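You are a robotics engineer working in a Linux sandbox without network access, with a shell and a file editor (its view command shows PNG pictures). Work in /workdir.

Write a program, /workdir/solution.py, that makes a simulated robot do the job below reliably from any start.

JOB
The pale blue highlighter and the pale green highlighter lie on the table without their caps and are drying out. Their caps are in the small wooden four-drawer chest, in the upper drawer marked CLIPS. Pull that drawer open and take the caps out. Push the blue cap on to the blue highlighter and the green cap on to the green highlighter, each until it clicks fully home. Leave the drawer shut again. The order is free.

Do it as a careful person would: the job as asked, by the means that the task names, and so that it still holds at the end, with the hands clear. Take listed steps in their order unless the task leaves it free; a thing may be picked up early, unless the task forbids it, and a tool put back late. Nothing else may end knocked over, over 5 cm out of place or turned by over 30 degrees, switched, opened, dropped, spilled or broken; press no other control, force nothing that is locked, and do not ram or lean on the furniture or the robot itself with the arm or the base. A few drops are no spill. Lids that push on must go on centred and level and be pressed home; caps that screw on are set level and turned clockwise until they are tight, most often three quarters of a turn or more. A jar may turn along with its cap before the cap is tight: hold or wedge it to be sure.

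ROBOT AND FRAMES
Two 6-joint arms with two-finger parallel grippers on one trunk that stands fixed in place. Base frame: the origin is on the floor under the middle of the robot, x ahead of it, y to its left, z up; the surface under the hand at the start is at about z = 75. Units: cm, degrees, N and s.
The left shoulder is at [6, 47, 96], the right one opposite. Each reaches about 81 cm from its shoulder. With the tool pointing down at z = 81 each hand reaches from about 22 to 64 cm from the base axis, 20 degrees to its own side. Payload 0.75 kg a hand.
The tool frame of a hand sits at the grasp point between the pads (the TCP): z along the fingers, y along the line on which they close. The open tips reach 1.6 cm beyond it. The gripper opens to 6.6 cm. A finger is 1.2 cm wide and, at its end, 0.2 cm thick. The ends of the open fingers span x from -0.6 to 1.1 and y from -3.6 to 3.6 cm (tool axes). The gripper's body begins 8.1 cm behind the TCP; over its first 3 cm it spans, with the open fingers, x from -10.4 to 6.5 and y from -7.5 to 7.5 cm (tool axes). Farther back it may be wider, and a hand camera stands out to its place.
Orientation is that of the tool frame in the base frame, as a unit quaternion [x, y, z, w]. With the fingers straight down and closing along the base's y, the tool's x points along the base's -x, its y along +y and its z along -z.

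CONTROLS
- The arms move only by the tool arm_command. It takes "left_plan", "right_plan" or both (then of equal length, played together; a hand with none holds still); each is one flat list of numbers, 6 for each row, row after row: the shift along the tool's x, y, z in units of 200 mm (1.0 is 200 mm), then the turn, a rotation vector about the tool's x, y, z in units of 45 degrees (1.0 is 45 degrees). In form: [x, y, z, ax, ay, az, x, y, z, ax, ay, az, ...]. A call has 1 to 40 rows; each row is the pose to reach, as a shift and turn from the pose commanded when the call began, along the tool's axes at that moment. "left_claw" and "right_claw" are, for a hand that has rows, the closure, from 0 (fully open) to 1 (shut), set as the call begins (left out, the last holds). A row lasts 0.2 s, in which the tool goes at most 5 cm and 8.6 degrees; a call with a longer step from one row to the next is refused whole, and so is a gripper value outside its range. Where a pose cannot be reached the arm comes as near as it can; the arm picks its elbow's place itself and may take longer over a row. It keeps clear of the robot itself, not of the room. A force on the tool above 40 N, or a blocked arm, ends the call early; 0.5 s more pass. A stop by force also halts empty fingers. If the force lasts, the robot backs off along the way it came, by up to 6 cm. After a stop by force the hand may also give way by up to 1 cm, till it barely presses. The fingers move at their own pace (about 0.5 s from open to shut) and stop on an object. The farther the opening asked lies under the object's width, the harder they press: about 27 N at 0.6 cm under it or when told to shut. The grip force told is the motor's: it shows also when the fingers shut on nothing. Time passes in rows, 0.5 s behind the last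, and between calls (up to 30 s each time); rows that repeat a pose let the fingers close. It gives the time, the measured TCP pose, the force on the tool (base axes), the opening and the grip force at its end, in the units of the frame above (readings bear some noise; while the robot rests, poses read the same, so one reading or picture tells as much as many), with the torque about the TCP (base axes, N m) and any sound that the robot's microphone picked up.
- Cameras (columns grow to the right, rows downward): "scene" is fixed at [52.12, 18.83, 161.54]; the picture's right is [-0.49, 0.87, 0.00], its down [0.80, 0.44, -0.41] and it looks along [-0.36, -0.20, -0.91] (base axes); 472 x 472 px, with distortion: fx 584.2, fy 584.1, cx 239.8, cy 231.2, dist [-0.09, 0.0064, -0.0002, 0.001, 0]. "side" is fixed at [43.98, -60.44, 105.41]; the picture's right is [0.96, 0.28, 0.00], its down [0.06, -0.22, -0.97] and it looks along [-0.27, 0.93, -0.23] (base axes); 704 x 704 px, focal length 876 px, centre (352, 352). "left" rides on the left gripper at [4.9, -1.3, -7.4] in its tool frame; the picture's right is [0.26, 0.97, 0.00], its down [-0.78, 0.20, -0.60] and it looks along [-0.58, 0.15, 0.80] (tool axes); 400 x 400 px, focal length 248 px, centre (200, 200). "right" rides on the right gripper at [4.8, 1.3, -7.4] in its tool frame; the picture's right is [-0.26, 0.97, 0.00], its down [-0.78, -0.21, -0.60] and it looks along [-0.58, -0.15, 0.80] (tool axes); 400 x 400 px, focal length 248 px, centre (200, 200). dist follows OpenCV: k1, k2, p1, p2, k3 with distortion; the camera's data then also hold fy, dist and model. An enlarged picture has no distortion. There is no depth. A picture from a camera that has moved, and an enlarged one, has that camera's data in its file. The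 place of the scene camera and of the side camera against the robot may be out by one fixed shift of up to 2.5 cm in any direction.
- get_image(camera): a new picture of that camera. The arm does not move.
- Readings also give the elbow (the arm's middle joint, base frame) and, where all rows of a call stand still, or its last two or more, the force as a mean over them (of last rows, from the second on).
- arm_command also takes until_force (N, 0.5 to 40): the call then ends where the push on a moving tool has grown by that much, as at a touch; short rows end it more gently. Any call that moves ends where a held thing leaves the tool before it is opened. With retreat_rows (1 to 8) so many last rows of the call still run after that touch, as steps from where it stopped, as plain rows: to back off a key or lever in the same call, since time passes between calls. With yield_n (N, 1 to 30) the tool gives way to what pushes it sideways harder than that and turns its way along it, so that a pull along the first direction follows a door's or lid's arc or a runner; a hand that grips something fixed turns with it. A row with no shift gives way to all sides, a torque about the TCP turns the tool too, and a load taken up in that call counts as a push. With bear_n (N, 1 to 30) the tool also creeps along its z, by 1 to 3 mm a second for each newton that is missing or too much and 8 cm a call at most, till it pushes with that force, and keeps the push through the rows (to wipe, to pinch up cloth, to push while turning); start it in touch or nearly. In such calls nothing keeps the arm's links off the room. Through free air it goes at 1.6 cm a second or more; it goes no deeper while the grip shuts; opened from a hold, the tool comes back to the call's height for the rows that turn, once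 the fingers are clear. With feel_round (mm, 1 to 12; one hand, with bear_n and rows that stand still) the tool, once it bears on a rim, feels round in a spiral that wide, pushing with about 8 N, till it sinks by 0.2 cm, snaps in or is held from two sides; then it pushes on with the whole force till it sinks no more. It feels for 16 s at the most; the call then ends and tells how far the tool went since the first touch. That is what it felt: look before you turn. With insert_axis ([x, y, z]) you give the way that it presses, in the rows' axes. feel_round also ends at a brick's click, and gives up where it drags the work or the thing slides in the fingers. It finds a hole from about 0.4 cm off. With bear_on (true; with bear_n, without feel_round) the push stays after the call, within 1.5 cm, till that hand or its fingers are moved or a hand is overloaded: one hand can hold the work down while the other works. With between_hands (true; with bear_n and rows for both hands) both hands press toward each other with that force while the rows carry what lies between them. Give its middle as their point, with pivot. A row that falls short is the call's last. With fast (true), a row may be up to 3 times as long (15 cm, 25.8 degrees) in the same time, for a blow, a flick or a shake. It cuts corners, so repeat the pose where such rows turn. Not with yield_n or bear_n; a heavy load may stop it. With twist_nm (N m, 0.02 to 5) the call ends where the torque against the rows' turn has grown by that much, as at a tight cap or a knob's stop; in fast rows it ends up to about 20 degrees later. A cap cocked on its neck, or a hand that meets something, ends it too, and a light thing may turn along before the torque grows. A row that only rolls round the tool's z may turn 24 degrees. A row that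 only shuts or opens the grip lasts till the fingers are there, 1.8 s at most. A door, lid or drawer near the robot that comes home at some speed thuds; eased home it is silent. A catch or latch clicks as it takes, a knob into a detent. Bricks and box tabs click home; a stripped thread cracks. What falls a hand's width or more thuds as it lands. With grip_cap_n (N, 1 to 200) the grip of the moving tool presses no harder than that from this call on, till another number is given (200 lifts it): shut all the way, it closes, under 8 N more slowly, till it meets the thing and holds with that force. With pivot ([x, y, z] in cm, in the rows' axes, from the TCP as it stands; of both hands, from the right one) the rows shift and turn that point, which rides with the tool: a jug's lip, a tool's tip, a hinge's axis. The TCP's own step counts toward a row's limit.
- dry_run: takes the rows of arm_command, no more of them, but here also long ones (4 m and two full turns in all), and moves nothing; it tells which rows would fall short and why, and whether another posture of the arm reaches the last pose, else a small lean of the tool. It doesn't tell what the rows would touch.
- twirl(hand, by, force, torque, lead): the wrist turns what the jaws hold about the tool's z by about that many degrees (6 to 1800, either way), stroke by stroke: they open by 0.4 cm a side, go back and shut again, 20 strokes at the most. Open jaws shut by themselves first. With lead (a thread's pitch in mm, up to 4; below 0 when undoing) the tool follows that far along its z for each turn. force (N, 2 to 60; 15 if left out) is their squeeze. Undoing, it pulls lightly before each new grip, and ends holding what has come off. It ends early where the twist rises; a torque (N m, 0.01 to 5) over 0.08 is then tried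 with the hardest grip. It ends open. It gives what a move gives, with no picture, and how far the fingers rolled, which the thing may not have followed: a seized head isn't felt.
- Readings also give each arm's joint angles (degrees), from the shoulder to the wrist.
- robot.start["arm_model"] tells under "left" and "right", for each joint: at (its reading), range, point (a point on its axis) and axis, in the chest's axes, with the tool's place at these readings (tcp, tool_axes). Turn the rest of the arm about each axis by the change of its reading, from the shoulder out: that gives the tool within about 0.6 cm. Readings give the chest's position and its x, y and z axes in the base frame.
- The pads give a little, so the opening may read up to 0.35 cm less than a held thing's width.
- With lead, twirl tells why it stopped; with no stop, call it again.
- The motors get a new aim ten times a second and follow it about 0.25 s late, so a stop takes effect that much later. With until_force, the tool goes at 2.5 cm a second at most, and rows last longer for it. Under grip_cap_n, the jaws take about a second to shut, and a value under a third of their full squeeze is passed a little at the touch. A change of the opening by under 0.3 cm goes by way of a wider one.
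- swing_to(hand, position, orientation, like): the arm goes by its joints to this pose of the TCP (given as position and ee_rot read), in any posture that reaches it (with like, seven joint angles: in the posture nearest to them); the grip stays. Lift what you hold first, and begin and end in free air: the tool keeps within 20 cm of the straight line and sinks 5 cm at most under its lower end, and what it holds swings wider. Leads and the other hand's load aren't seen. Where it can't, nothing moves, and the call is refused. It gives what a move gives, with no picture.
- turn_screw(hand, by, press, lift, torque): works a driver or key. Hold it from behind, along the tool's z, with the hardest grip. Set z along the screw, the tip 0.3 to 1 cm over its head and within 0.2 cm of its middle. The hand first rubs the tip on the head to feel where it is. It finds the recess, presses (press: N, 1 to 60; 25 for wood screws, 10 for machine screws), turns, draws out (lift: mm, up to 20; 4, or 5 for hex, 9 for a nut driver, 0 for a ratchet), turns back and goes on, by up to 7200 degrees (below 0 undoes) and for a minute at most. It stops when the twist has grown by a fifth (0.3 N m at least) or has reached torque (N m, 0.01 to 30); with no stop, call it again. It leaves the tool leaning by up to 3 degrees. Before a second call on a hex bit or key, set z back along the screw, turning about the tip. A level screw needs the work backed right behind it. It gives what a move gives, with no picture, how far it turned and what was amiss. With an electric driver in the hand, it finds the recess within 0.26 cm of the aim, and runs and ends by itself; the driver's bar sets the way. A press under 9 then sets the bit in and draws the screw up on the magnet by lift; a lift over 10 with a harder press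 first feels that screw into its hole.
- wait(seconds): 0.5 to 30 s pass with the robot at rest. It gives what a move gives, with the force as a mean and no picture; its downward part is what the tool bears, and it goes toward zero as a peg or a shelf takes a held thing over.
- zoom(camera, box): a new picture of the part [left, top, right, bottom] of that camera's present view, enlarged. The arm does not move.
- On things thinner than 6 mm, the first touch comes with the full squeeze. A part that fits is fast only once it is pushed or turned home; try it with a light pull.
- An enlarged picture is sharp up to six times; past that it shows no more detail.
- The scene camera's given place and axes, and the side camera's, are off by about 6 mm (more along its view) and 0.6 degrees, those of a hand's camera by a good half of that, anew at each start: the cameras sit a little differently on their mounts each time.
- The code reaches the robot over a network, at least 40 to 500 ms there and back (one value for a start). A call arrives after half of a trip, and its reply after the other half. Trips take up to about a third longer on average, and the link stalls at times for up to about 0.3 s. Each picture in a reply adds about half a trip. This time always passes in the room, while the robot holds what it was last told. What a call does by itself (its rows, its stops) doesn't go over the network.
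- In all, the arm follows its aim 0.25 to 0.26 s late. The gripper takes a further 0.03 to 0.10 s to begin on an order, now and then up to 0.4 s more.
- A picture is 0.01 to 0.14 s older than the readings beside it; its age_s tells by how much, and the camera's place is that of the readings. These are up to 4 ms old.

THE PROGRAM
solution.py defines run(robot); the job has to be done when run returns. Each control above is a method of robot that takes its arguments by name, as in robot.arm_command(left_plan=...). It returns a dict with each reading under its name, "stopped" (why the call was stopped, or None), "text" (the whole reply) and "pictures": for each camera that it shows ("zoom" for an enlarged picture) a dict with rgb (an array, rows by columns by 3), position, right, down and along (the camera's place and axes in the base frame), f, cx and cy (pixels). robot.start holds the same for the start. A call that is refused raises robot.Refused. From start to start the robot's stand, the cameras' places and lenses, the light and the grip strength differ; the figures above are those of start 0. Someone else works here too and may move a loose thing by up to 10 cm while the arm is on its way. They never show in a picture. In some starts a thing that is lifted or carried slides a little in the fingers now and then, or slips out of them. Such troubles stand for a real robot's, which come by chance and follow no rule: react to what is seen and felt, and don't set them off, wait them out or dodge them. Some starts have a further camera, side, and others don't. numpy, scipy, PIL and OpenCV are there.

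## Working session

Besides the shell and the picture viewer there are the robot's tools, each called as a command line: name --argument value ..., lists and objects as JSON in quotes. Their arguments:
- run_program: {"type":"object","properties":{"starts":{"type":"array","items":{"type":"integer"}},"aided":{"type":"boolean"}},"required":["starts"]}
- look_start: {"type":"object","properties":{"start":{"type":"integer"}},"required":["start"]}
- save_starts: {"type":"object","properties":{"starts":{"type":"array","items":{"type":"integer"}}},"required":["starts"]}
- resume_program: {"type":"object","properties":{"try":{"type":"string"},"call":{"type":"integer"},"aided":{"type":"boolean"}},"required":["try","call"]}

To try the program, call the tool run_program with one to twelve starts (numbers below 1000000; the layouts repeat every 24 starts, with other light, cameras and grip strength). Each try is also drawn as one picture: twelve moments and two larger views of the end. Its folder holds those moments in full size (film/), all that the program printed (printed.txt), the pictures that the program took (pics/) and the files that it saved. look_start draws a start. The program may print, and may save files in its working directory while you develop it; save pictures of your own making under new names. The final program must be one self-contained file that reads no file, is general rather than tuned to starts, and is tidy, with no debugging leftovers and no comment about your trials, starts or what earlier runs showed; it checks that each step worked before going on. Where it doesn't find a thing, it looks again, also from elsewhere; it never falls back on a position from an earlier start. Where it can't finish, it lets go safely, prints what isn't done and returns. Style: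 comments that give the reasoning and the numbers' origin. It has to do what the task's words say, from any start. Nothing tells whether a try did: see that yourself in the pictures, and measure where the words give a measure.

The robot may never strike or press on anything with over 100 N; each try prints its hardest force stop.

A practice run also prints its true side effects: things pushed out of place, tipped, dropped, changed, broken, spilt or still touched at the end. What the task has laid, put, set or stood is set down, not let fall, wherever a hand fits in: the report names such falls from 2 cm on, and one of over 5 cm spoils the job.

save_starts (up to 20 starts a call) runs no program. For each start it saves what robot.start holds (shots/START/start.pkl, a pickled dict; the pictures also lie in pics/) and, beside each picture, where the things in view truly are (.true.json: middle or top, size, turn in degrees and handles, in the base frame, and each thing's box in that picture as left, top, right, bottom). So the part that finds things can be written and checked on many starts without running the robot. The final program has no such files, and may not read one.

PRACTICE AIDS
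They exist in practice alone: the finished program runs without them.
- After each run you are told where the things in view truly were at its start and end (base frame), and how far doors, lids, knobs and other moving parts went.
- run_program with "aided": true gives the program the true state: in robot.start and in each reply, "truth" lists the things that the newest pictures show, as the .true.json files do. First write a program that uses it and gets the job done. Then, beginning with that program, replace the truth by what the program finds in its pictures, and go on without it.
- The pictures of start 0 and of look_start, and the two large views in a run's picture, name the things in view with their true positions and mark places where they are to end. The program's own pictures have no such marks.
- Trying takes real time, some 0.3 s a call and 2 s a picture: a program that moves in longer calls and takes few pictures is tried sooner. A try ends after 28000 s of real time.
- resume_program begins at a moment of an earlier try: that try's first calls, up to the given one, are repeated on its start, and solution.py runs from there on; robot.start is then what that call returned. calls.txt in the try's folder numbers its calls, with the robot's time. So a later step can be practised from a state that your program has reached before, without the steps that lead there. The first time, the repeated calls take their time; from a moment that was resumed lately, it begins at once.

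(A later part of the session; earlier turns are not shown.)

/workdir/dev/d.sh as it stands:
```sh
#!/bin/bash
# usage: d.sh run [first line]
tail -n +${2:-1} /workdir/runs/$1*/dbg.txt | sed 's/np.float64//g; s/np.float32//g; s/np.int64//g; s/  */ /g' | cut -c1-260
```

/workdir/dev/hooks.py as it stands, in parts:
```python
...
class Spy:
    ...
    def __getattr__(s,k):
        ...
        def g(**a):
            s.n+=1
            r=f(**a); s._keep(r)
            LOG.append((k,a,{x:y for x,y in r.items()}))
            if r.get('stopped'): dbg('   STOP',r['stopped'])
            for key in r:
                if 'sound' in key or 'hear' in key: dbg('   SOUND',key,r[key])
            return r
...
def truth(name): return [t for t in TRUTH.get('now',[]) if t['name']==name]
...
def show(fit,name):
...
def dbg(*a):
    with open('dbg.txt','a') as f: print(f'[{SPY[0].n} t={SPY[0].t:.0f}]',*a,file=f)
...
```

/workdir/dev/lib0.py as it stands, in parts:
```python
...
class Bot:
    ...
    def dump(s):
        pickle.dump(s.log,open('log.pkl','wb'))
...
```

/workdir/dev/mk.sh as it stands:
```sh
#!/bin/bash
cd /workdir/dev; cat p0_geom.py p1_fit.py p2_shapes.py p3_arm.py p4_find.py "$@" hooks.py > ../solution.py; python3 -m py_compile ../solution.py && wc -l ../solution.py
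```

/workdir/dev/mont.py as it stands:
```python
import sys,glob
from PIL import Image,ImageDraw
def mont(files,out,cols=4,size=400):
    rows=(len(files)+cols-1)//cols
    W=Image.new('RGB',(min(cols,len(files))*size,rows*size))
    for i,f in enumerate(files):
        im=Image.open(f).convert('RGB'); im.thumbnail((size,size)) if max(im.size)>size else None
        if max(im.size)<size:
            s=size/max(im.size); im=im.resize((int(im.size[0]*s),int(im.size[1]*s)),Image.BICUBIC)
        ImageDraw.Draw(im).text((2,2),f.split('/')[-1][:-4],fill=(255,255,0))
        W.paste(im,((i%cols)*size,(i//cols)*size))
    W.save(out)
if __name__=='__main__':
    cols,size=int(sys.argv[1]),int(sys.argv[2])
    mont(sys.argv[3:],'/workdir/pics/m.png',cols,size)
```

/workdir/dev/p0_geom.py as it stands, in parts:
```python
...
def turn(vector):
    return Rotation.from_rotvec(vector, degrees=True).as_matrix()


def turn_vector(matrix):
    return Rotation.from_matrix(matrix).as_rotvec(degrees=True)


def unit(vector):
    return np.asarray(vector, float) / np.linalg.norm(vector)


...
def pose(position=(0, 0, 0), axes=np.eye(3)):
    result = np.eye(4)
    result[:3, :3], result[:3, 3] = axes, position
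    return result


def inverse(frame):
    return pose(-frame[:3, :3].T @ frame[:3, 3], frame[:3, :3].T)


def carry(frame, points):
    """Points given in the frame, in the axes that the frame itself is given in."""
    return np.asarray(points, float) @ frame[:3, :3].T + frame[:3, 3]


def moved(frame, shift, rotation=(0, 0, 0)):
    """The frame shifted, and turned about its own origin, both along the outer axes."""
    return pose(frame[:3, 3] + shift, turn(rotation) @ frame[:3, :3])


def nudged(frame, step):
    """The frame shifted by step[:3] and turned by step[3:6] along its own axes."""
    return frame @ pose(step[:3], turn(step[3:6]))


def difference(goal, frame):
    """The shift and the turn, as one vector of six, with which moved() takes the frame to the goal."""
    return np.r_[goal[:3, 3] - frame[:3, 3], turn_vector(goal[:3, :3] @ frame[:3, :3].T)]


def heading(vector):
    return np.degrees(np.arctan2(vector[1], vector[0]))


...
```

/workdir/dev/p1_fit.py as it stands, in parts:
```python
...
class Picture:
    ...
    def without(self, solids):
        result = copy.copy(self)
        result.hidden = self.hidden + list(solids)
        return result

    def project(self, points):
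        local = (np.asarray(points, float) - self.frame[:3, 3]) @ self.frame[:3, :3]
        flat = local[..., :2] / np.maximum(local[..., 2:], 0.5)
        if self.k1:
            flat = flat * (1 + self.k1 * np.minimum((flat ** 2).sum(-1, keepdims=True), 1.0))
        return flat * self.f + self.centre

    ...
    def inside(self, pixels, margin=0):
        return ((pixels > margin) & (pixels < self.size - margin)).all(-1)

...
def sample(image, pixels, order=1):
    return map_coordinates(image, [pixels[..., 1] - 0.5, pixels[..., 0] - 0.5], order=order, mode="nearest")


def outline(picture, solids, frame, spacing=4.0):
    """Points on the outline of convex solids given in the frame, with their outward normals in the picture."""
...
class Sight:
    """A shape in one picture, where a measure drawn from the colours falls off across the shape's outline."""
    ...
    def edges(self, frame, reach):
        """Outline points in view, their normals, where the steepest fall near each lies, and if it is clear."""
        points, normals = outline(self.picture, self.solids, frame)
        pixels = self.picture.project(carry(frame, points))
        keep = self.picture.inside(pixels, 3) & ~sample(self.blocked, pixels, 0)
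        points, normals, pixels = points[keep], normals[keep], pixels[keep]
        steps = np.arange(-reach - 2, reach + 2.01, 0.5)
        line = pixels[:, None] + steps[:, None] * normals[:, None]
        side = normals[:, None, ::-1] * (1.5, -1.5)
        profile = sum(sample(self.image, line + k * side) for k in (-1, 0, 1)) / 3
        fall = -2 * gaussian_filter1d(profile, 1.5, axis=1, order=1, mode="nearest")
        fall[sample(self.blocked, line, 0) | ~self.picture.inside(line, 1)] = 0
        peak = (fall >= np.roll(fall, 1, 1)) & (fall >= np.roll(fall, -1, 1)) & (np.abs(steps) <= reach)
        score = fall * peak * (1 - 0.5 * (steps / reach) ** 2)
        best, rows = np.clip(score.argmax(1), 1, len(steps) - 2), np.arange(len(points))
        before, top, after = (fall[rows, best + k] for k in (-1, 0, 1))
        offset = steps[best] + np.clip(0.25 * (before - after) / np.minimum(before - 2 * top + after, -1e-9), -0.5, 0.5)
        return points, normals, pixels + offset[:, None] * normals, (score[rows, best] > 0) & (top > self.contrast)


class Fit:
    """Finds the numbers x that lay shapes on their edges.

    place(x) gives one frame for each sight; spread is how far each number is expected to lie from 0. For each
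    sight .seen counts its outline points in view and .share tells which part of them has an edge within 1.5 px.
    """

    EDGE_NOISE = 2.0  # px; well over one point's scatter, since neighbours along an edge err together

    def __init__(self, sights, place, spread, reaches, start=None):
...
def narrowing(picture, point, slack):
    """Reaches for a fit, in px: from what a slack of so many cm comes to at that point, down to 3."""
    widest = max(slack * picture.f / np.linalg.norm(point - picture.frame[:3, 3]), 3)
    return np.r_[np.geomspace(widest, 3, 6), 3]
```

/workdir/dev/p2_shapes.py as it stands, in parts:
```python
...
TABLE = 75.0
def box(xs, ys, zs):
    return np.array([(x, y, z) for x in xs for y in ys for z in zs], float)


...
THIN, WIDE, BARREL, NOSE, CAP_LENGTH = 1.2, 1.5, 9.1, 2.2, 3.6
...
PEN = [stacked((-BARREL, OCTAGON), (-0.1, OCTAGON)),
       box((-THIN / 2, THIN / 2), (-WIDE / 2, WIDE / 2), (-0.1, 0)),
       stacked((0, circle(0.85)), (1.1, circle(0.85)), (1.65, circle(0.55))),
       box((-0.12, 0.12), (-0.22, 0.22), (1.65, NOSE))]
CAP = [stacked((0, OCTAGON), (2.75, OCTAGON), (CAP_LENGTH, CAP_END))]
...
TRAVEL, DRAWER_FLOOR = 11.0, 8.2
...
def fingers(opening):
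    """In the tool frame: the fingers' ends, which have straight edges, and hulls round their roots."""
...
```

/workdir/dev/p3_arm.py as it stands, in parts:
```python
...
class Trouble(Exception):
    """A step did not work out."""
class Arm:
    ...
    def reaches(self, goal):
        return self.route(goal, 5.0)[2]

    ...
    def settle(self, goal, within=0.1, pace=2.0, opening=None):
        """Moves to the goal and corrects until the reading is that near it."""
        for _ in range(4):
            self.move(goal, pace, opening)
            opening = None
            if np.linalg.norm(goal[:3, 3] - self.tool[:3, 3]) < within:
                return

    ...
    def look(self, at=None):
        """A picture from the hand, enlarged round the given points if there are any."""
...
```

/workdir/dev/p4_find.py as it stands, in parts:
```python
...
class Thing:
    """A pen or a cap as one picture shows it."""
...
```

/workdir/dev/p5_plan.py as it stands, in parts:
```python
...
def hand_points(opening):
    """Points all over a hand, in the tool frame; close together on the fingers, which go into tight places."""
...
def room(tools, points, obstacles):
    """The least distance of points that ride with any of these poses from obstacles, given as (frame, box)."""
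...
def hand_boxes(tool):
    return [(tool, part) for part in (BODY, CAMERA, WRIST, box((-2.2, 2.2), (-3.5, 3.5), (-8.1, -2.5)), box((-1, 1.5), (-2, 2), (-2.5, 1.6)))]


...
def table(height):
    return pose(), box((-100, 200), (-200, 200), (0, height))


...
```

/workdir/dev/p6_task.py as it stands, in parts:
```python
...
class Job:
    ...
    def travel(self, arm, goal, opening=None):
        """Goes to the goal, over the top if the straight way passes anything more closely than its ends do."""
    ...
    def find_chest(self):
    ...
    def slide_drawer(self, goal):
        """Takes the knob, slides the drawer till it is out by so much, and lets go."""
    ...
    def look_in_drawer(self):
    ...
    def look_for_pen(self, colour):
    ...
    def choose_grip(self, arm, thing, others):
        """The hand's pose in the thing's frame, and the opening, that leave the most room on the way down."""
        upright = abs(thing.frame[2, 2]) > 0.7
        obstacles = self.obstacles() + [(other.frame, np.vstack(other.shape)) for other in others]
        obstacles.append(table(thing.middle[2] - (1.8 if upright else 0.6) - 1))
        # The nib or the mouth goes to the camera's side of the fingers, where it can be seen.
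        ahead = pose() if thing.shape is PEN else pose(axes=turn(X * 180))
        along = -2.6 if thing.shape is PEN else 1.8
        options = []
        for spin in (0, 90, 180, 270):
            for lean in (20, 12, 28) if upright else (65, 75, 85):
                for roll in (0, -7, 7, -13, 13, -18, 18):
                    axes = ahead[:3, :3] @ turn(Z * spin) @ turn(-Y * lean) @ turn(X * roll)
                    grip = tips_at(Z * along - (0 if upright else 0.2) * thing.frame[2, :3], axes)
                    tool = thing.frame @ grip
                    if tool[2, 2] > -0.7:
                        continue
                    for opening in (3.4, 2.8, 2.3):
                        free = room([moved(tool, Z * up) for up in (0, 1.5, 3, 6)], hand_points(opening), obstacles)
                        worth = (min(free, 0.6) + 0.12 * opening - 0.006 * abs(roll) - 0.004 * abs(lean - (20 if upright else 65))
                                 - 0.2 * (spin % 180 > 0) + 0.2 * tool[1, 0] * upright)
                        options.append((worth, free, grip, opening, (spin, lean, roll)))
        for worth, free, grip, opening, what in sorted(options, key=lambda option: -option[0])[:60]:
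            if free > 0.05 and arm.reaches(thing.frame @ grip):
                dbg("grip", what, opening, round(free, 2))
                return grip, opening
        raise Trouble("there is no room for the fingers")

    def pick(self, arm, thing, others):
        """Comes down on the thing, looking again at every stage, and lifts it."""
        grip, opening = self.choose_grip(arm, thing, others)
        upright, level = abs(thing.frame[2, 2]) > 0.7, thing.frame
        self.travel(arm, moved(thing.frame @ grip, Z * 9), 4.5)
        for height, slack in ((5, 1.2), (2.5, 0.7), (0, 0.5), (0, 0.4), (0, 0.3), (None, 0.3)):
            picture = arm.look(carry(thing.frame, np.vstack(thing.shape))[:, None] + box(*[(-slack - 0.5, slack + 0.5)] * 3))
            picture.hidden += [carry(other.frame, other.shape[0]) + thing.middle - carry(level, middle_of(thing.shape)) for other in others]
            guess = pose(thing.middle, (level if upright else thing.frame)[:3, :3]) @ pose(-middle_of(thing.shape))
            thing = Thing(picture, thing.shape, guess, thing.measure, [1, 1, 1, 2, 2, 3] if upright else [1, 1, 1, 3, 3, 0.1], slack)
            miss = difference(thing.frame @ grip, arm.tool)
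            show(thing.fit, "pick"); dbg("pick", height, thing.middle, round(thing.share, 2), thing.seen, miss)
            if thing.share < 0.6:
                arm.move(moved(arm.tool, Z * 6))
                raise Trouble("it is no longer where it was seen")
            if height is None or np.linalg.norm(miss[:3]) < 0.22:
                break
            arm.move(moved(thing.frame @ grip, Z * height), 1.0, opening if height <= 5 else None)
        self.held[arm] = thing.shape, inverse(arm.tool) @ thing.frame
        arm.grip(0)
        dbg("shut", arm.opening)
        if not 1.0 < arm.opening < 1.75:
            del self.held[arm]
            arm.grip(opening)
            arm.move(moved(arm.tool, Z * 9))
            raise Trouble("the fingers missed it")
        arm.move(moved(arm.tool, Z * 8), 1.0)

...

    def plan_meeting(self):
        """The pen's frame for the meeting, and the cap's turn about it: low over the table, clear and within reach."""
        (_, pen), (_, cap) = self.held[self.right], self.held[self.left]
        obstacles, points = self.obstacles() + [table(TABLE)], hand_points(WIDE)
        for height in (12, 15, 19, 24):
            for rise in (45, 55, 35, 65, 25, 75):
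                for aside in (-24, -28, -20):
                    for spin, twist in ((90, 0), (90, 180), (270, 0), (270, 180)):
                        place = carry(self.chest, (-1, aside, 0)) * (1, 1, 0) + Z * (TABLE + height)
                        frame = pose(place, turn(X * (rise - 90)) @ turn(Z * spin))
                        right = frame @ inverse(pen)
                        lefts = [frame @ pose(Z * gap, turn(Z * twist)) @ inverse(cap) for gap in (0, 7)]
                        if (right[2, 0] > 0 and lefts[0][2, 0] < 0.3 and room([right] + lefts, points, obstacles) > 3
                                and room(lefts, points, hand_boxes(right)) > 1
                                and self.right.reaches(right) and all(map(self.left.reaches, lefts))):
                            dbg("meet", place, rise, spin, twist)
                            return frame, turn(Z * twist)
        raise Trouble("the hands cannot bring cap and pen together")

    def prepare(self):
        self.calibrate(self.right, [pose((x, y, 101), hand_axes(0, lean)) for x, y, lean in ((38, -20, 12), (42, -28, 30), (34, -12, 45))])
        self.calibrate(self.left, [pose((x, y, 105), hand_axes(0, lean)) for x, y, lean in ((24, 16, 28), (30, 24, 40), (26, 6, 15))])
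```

View /workdir/pics/m.png

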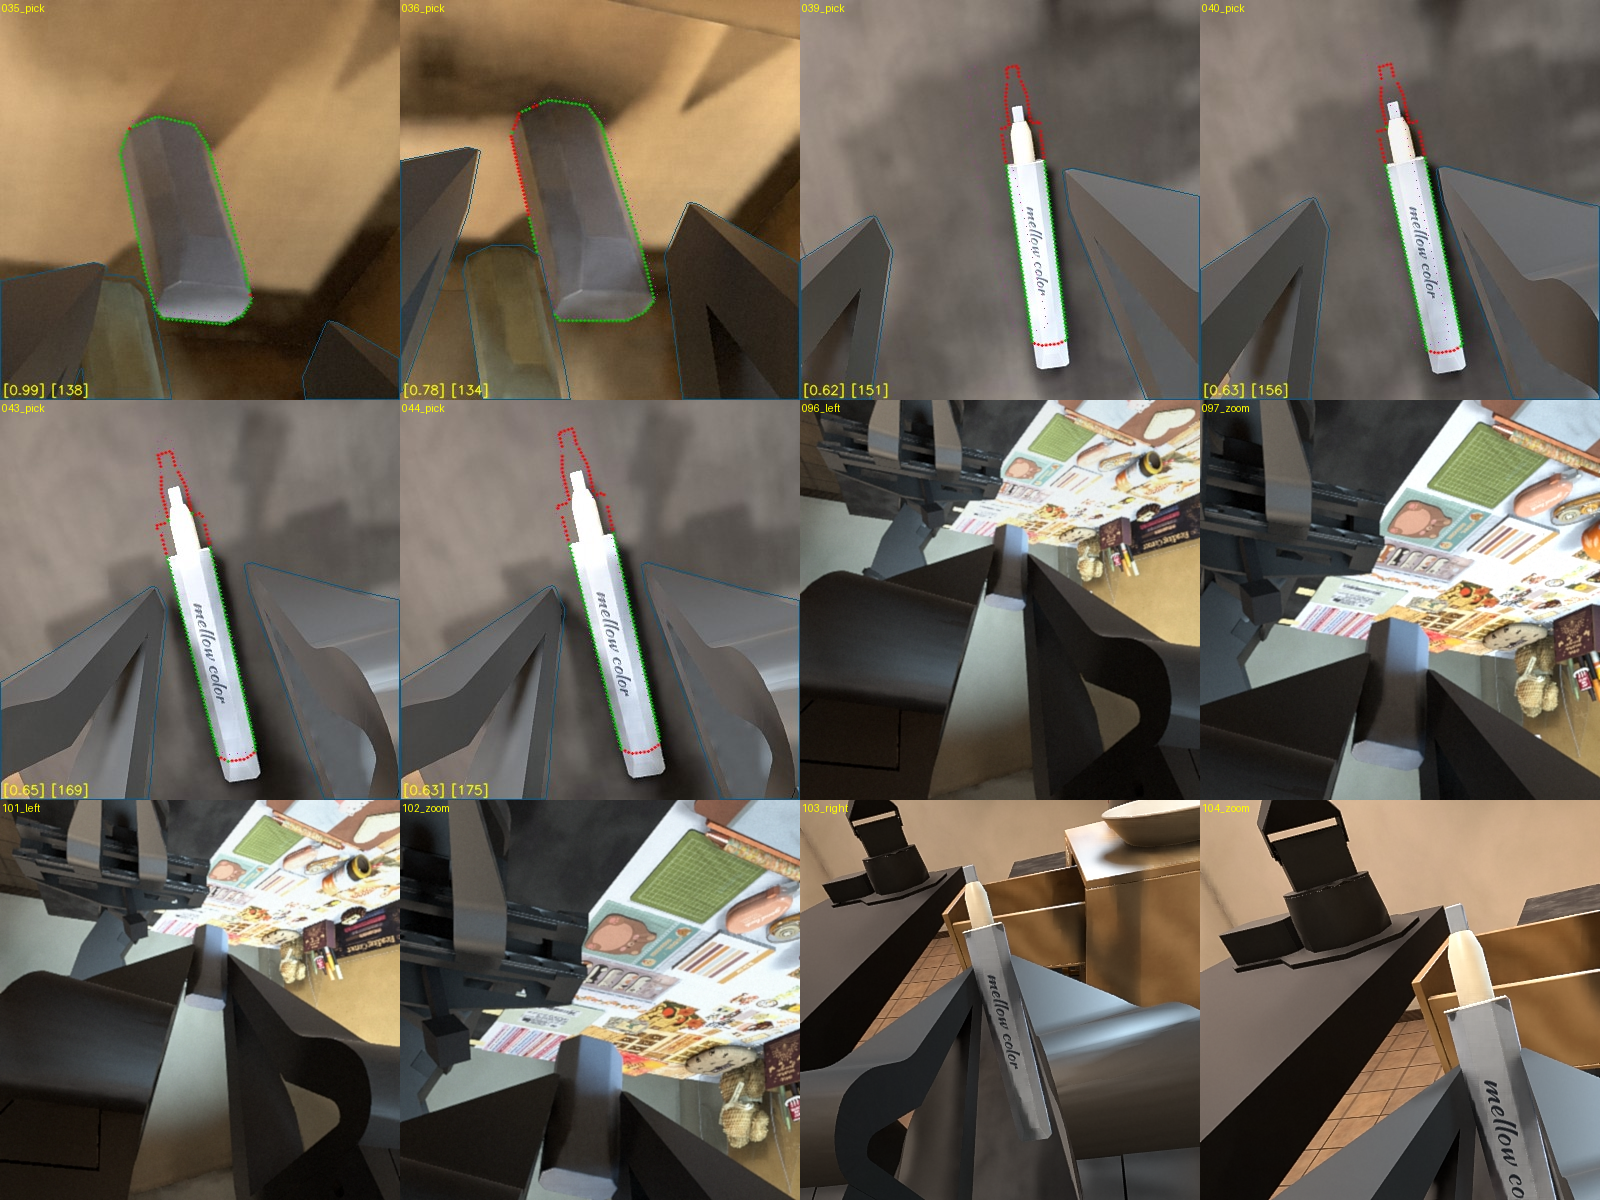

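```bash
cd /workdir; python3 - <<'EOF'
s=open('dev/p1_fit.py').read()
s=s.replace('''class Fit:
''','''    def sweep(self, guesses, axes, reach, step):
        """The guess, shifted by up to reach (three numbers) along the axes, with most contrast across its outline."""
        shifts = box(*(np.arange(-(r // s), r // s + 1) * s for r, s in zip(reach, step))) @ axes.T
        best, found = -np.inf, None
        for guess in guesses:
            points, normals = outline(self.picture, self.solids, guess, 7.0)
            pixels = self.picture.project(carry(guess, points) + shifts[:, None])
            across = normals * max(2.5, 0.8 * min(step) * self.picture.f / np.linalg.norm((guess - self.picture.frame)[:3, 3]))
            fall = sample(self.image, pixels - across, 0) - sample(self.image, pixels + across, 0)
            score = (np.clip(fall, 0, 20 * self.contrast) * (self.picture.inside(pixels) & ~sample(self.blocked, pixels, 0))).mean(-1)
            if score.max() > best:
                best, found = score.max(), moved(guess, shifts[score.argmax()])
        return found


class Fit:
''').replace("(top > self.contrast)\n\n\n    def sweep","(top > self.contrast)\n\n    def sweep")
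open('dev/p1_fit.py','w').write(s)

s=open('dev/p6_task.py').read()
s=s.replace("along = -2.6 if","along = -1.6 if").replace("(20, 12, 28) if upright else (65, 75, 85)","(20, 12, 28) if upright else (60, 70, 80)").replace("(20 if upright else 65)","(20 if upright else 60)")
s=s.replace('''            thing = Thing(picture, thing.shape, guess, thing.measure, [1, 1, 1, 2, 2, 3] if upright else [1, 1, 1, 3, 3, 0.1], slack)
''','''            guess = Sight(picture, thing.shape, thing.measure, 0.02).sweep([guess], picture.frame[:3, :3], [slack] * 3, (0.12, 0.12, 0.5))
            thing = Thing(picture, thing.shape, guess, thing.measure, [1, 1, 1, 2, 2, 3] if upright else [1, 1, 1, 3, 3, 0.1], 0.3)
''').replace("((5, 1.2), (2.5, 0.7), (0, 0.5), (0, 0.4), (0, 0.3), (None, 0.3))","((5, 2.0), (2.5, 1.0), (0, 0.6), (0, 0.6), (0, 0.4), (None, 0.4))")
a=s.index("    def plan_meeting"); b=s.index("    def prepare")
s=s[:a]+'''    def plan_meeting(self):
        """The pen's frame for the meeting, and the cap's turn about it. Both cameras are to look down on the joint,
        so that it shows lit against the table; and it is to be as low as room and reach allow."""
        (_, pen), (_, cap) = self.held[self.right], self.held[self.left]
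        obstacles, points = self.obstacles() + [table(TABLE)], hand_points(WIDE)
        spin = 180 - heading(carry(inverse(pen), self.right.mount[:3, 3] * (1, 0, 1)))  # puts the camera on top
        twist = turn(Z * 180 * round((180 - spin - heading(carry(inverse(cap), self.left.mount[:3, 3] * (1, 0, 1)))) / 180))
        for height in (10, 13, 16, 19, 23):
            for rise in (15, 25, 5, 35):
                for x, y, yaw in box((-3, -6), (-25, -28, -22), (0, 20)):
                    place = carry(self.chest, (x, y, 0)) * (1, 1, 0) + Z * (TABLE + height)
                    frame = pose(place, turn(Z * (90 + yaw)) @ turn(Y * (90 - rise)) @ turn(Z * spin))
                    right = frame @ inverse(pen)
                    lefts = [frame @ pose(Z * gap, twist) @ inverse(cap) for gap in (0, 7)]
                    if (room([right] + lefts, points, obstacles) > 3.5 and room(lefts, points, hand_boxes(right)) > 0
                            and self.right.reaches(right) and all(map(self.left.reaches, lefts))):
                        dbg("meet", place, rise, x, y, yaw, spin, turn_vector(twist))
                        return frame, twist
        raise Trouble("the hands cannot bring cap and pen together")

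    def holding(self, arm):
        """The frame of what the hand holds, as that arm reads it."""
        return arm.tool @ self.held[arm][1]

    def fingers_of(self, arm, bridge):
        return [carry(bridge @ arm.tool, solid) for part in fingers(arm.opening) for solid in part]

    def greet(self):
        """Finds the held pen in the left camera, and so the bridge: what turns the right arm's readings into the left's."""
        pen = self.holding(self.right)
        picture = self.left.look(carry(pen, box((-5, 5), (-5, 5), (-BARREL, NOSE + 2))))
        picture.hidden.append(carry(self.holding(self.left), CAP[0]))
        guesses = [nudged(pen, (0, 0, 0, a, b, 0)) for a in (-6, 0, 6) for b in (-7, 0, 7)]
        guess = Sight(picture, PEN, brightness, 0.02).sweep(guesses, picture.frame[:3, :3], (4.5, 4.5, 4), (0.2, 0.2, 2))
        seen = Thing(picture.without(self.fingers_of(self.right, guess @ inverse(pen))), PEN, guess, brightness, [1.5, 1.5, 1.5, 5, 5, 4], 0.5)
        show(seen.fit, "greet"); dbg("greet", difference(seen.frame, pen), seen.share, seen.seen, seen.fit.doubt)
        if seen.share < 0.55:
            raise Trouble("the left camera does not find the pen in the right hand")
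        self.bridge = seen.frame @ inverse(pen)

    def see_joint(self, slack):
        """Fits pen and cap in both cameras at once; returns the cap's frame in the pen's."""
        left, right = self.team
        pen, cap, bridge = self.holding(right), self.holding(left), self.bridge
        sights = []
        for arm, other, pen_here, cap_here, across in ((right, left, pen, inverse(bridge) @ cap, inverse(bridge)), (left, right, bridge @ pen, cap, bridge)):
            picture = arm.look(np.vstack([carry(pen_here, box((-1.5, 1.5), (-1.5, 1.5), (-5,))), carry(cap_here, box((-1, 1), (-1, 1), (CAP_LENGTH + 0.5,)))]))
            picture = picture.without(self.fingers_of(other, across))
            sights += [Sight(picture.without([carry(cap_here, CAP[0])]), PEN, brightness, 0.012),
                       Sight(picture.without([carry(pen_here, solid) for solid in PEN]), CAP, brightness, 0.012)]

        def parts(x):
            return nudged(pen, x[:6]), nudged(cap, x[6:12]), bridge @ nudged(pen, x[12:]) @ inverse(pen)

        def place(x):
            new_pen, new_cap, new_bridge = parts(x)
            return [new_pen, inverse(new_bridge) @ new_cap, new_bridge @ new_pen, new_cap]

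        fit = Fit(sights, place, [0.2, 0.1, 0.2, 2, 3, 2] * 2 + [0.5, 0.5, 0.5, 2, 2, 2], narrowing(sights[0].picture, pen[:3, 3], slack))
        pen, cap, self.bridge = parts(fit.x)
        self.held = {right: (PEN, inverse(right.tool) @ pen), left: (CAP, inverse(left.tool) @ cap)}
        joint = inverse(self.bridge @ pen) @ cap
        show(fit, "joint"); dbg("joint", difference(joint, pose(axes=self.twist)), fit.share, fit.seen, "x", fit.x, true_joint())
        return joint

    def cap_at(self, gap, shift=(0, 0, 0)):
        """The left hand's pose for the cap to be in line with the pen, that far from its shoulder."""
        return moved(self.bridge @ self.holding(self.right) @ pose(Z * gap, self.twist), shift) @ inverse(self.held[self.left][1])

'''+s[b:]
open('dev/p6_task.py','w').write(s)
s=open('dev/hooks.py').read()
s=s.replace("NF=[0]","""def true_joint():
    P=[t for t in truth('highlighter') if t['centre'][2]>78]; C=[t for t in truth('highlighter cap') if t['tilt']>20 and t['centre'][2]>78]
    if not P or not C: return ''
    def d(t): a,b=np.radians([t['yaw']+180,t['tilt']]); return np.array([np.cos(a)*np.sin(b),np.sin(a)*np.sin(b),np.cos(b)])
    p,c=P[0],C[0]; z=d(p); z=z*np.sign(z[1]); w=d(c); w=w*np.sign(w[1]); y=unit(np.cross(Z,z)); x=np.cross(y,z)
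    v=np.array(c['centre'])-1.8*w-np.array(p['centre'])-3.45*z
    return f"TRUE {np.array([v@x,v@y,v@z])} {p['yaw']:.0f}/{p['tilt']} {c['yaw']:.0f}/{c['tilt']}"
NF=[0]""")
s=s.replace("            if r.get('stopped')","            if r.get('text') and any(w in r['text'].lower() for w in('sound','click','heard','thud')): dbg('   TEXT',[l for l in r['text'].split('\\n') if any(w in l.lower() for w in('sound','click','heard','thud'))])\n            if r.get('stopped')")
open('dev/hooks.py','w').write(s)
EOF
cat > dev/e8.py <<'EOF'


def run(robot):
    j=Job(robot); L,R=j.team
    j.prepare(); j.find_chest(); j.slide_drawer(TRAVEL)
    caps=j.look_in_drawer()
    j.pick(L,caps['blue'],[caps['green']])
    for k in range(3):
        try: j.pick(R,*j.look_for_pen('blue')); break
        except Trouble as e: dbg(e)
    F,j.twist=j.plan_meeting(); j.bridge=pose()
    j.travel(R,F@inverse(j.held[R][1])); j.travel(L,j.cap_at(7,Z*2)); dbg(L.joints,R.joints,difference(j.cap_at(7,Z*2),L.tool))
    j.greet()
    for gap,slack in ((4.5,.6),(3.3,.4),(2.7,.3),(2.7,.2)):
        L.settle(j.cap_at(gap),.07,.6); dbg(gap,difference(j.cap_at(gap),L.tool)); j.see_joint(slack)
    robot.get_image(camera='side')
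    pickle.dump((j.held[L][1],j.held[R][1],L.mount,R.mount,j.chest,j.out,j.bridge,j.twist,L.aim,R.aim,L.sag,R.sag),open('state.pkl','wb'))
EOF
dev/mk.sh p5_plan.py p6_task.py e8.py
```

```text
1071 ../solution.py
```

run_program --starts '[2]' --aided true

```text
start 2: the program ran to its end; ended at 145 s after 104 calls; force stops 0; side effects: highlighter blue/cap tipped; highlighter blue was pushed out of place; highlighter blue is still touched; highlighter blue/cap is still touched; picture: runs/014_start2/film.png
truly, at the start (base frame, cm): clips drawer middle [49.7, 10.7, 85.0], slid to 0.03 (shut 0.0, open 11.0); highlighter middle [38.0, -9.3, 75.6], turned -90.0 degrees; highlighter middle [48.0, -9.3, 75.6], turned -90.0 degrees; dial middle [51.0, 22.2, 94.8], turned to 0.0 degrees (shut 0.0, open 355.0); timer middle [51.0, 22.2, 91.7], turned -90.0 degrees; trinket dish middle [51.0, 11.8, 91.2], turned -90.0 degrees; tapes drawer middle [49.7, 22.9, 85.0], slid to 0.04 (shut 0.0, open 11.0); desk chest middle [51.0, 16.7, 82.5], turned -90.0 degrees; erasers drawer middle [49.8, 22.8, 77.8], slid to 0.0 (shut 0.0, open 11.0); badges drawer middle [49.8, 10.6, 77.8], slid to 0.0 (shut 0.0, open 11.0); zebra bookmark middle [63.3, -12.1, 76.5], turned -90.0 degrees; wrapped craft mat middle [63.1, -23.9, 75.1], turned -91.0 degrees; bird bookmark middle [65.2, -6.5, 76.5], turned -90.0 degrees; glitter pen middle [66.8, -19.2, 75.6], turned 180.0 degrees; wrapped notebook middle [67.4, -10.1, 75.8], turned -90.0 degrees; bear sticky note pack middle [62.6, -33.0, 75.2], turned -90.0 degrees
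truly, at the end (base frame, cm): clips drawer middle [38.7, 10.8, 85.0], slid to 10.99 (shut 0.0, open 11.0); highlighter middle [35.8, -9.4, 90.0], turned -61.0 degrees; highlighter middle [48.0, -9.3, 75.6], turned -90.0 degrees; highlighter cap middle [33.0, -3.6, 94.2], turned 123.0 degrees; highlighter cap middle [39.9, 6.6, 85.0], turned -91.0 degrees; trinket dish middle [50.9, 11.8, 91.2], turned -91.0 degrees; badges drawer middle [49.7, 10.7, 77.8], slid to 0.0 (shut 0.0, open 11.0); desk chest middle [50.9, 16.8, 82.5], turned -90.0 degrees; dial middle [51.0, 22.3, 94.8], turned to 0.0 degrees (shut 0.0, open 355.0); timer middle [51.0, 22.3, 91.7], turned -90.0 degrees; zebra bookmark middle [63.3, -12.1, 76.5], turned -90.0 degrees; tapes drawer middle [49.8, 22.9, 85.0], slid to 0.04 (shut 0.0, open 11.0); bird bookmark middle [65.2, -6.5, 76.5], turned -90.0 degrees; wrapped craft mat middle [63.1, -23.9, 75.1], turned -91.0 degrees; erasers drawer middle [49.8, 22.9, 77.8], slid to 0.01 (shut 0.0, open 11.0); wrapped notebook middle [67.4, -10.1, 75.8], turned -90.0 degrees
truly, parts that move: clips drawer slides from 0 (shut) to 110 (open) mm: 0.3 at the start, -0 to 109.9 on the way, 109.9 at the end; dial turns from 0 (shut) to 355 (open) degrees: 0 at the start, 0 to 0 on the way, 0 at the end; tapes drawer slides from 0 (shut) to 110 (open) mm: 0.4 at the start, 0.4 to 0.4 on the way, 0.4 at the end; erasers drawer slides from 0 (shut) to 110 (open) mm: 0 at the start, 0 to 0.1 on the way, 0.1 at the end; badges drawer slides from 0 (shut) to 110 (open) mm: 0 at the start, 0 to 0 on the way, 0 at the end
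```

```bash
cd /workdir; dev/d.sh 014 12; D=runs/014_start2; python3 dev/mont.py 4 400 $(ls $D/dbg/*{greet,joint}* | sed -n '1p;2,5p;14,17p') $(ls $D/pics/*.png | tail -3)
```

```text
[43 t=59] pick 5 [40.08 11.05 84.45] 1.0 92 [-0.03 -0.22 -9.34 0.47 0.88 0.86]
[45 t=61] pick 2.5 [40.03 10.91 84.56] 1.0 108 [-0.02 -0.2 -5.03 -0.06 -0.23 -0.85]
[47 t=63] pick 0 [40. 10.79 84.58] 0.98 127 [-0.03 -0.01 -2.42 0.16 -0.01 -0.2 ]
[49 t=65] pick 0 [39.98 10.69 84.63] 0.79 120 [-0.07 -0.09 0.05 -1.33 0.22 0.19]
[50 t=67] shut 1.36
[54 t=76] table True [47.15 -7.71 76.09] [ 0.09 1. -0. ] 0.98 55 -0.17
[54 t=76] table True [36.59 -6.97 75.86] [0.05 1. 0. ] 0.92 52 0.07
[54 t=76] grip (180, 60, 0) 3.4 1.16
[57 t=81] pick 5 [37.7 -7.21 71.77] 0.72 98 [ 1.17 -0.36 -13.15 0.57 0.11 -4.57]
[59 t=84] pick 2.5 [38.74 -7.26 73.98] 0.52 147 [ 1.28 -0.07 -3.15 -1.52 0.23 -1.85]
[60 t=86] it is no longer where it was seen
[63 t=90] table True [47.13 -7.69 76.07] [ 0.09 1. -0. ] 0.98 53 -0.17
[63 t=90] table True [36.56 -6.94 75.97] [0.07 1. 0.01] 0.94 52 0.05
[63 t=90] grip (180, 60, 0) 3.4 1.17
[66 t=96] pick 5 [37.78 -7.97 76.49] 0.66 123 [ 1.19 -1.16 -8.57 -0.07 0.31 -4.35]
[68 t=98] pick 2.5 [38.12 -9.5 76.28] 0.99 142 [ 0.49 -1.6 -5.15 2.81 -0.42 -0.42]
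[70 t=100] pick 0 [ 38.77 -10.02 76.35] 0.98 161 [ 0.66 -0.48 -2.43 0.11 0.4 -0.49]
[72 t=102] pick 0 [ 39.01 -10.17 76.26] 0.99 161 [ 0.11 -0.21 -0.21 -1.12 0.25 -0.33]
[74 t=104] pick 0 [ 38.99 -10.13 76.25] 0.99 169 [-0.12 -0.1 -0.14 -0.42 -0.29 0.5 ]
[75 t=106] shut 1.36
[76 t=108] meet [37.01 -7. 94. ] 35 -6.0 -25.0 20.0 359.07597265720756 [ -0. -0. -180.]
[80 t=122] [ 48.1 18.9 81. 35.4 57.6 138.6] [ 28.3 27.7 100.2 74.6 68.7 57.1] [-0.02 0.01 -0.26 -0.4 0.03 -0.26]
[81 t=122] greet [-2.48 0.5 -2.65 5.83 2.39 0.67] 0.9032258064516129 31 [0.33 0.24 0.63 1.79 2.46 3.26]
[85 t=129] 4.5 [-0.22 0.14 -0.25 0.22 0.21 -0.25]
[87 t=129] joint [-0.36 -0.37 4.79 2.17 -1.43 -0.1 ] [0.56 0.33 0.83 0.24] [100 6 53 62] x [-0.02 -0.06 0.09 -2.72 1.34 0.13 -0.02 -0.01 0.32 -0.07 -1.76 0.15 -0.23 0.08 -0.09 0.34 2.13 0.17] TRUE [-2.61 -0.93 5.72] -61/59 121/54
[91 t=135] 3.3 [-0.11 0.13 -0.18 0.19 0.52 0.11]
[93 t=135] joint [-0.34 -0.15 3.4 -0.33 -0.32 -0.3 ] [0.5 0.29 0.77 0.32] [101 41 61 57] x [-0.02 0.03 -0. -0.21 -0.04 -0.12 0.11 -0.03 0.09 0.69 0.25 -0.02 -0.03 0.04 -0.04 -0.31 0.49 0. ] TRUE [-2.26 -0.51 4.31] -61/59 122/55
[97 t=141] 2.7 [-0.03 0.01 -0.03 -0.17 0.48 0.41]
[99 t=141] joint [-0.01 0.04 2.76 0.3 1.51 -0.71] [0.5 0.34 0.81 0.34] [103 41 57 53] x [ 0.03 -0.01 0.03 -0. -1.08 0.08 0.05 -0.02 0.04 -1.2 -0.38 0.1 -0.05 0.01 -0.05 0.91 -0.02 0.07] TRUE [-1.86 -0.38 3.61] -61/59 121/55
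[101 t=144] 2.7 [ 0.01 0.01 -0.04 -0. 0. -0.29]
[103 t=144] joint [-0.05 0.02 2.73 0.44 0.49 -0.18] [0.53 0.34 0.75 0.32] [100 41 55 53] x [ 0.06 0.01 0. 0.15 -0.57 0.21 0.01 0.01 -0.02 -1.07 0.19 -0.02 -0.03 -0.02 -0.03 0.25 -0.11 0.13] TRUE [-1.92 -0.38 3.57] -61/59 123/54
```

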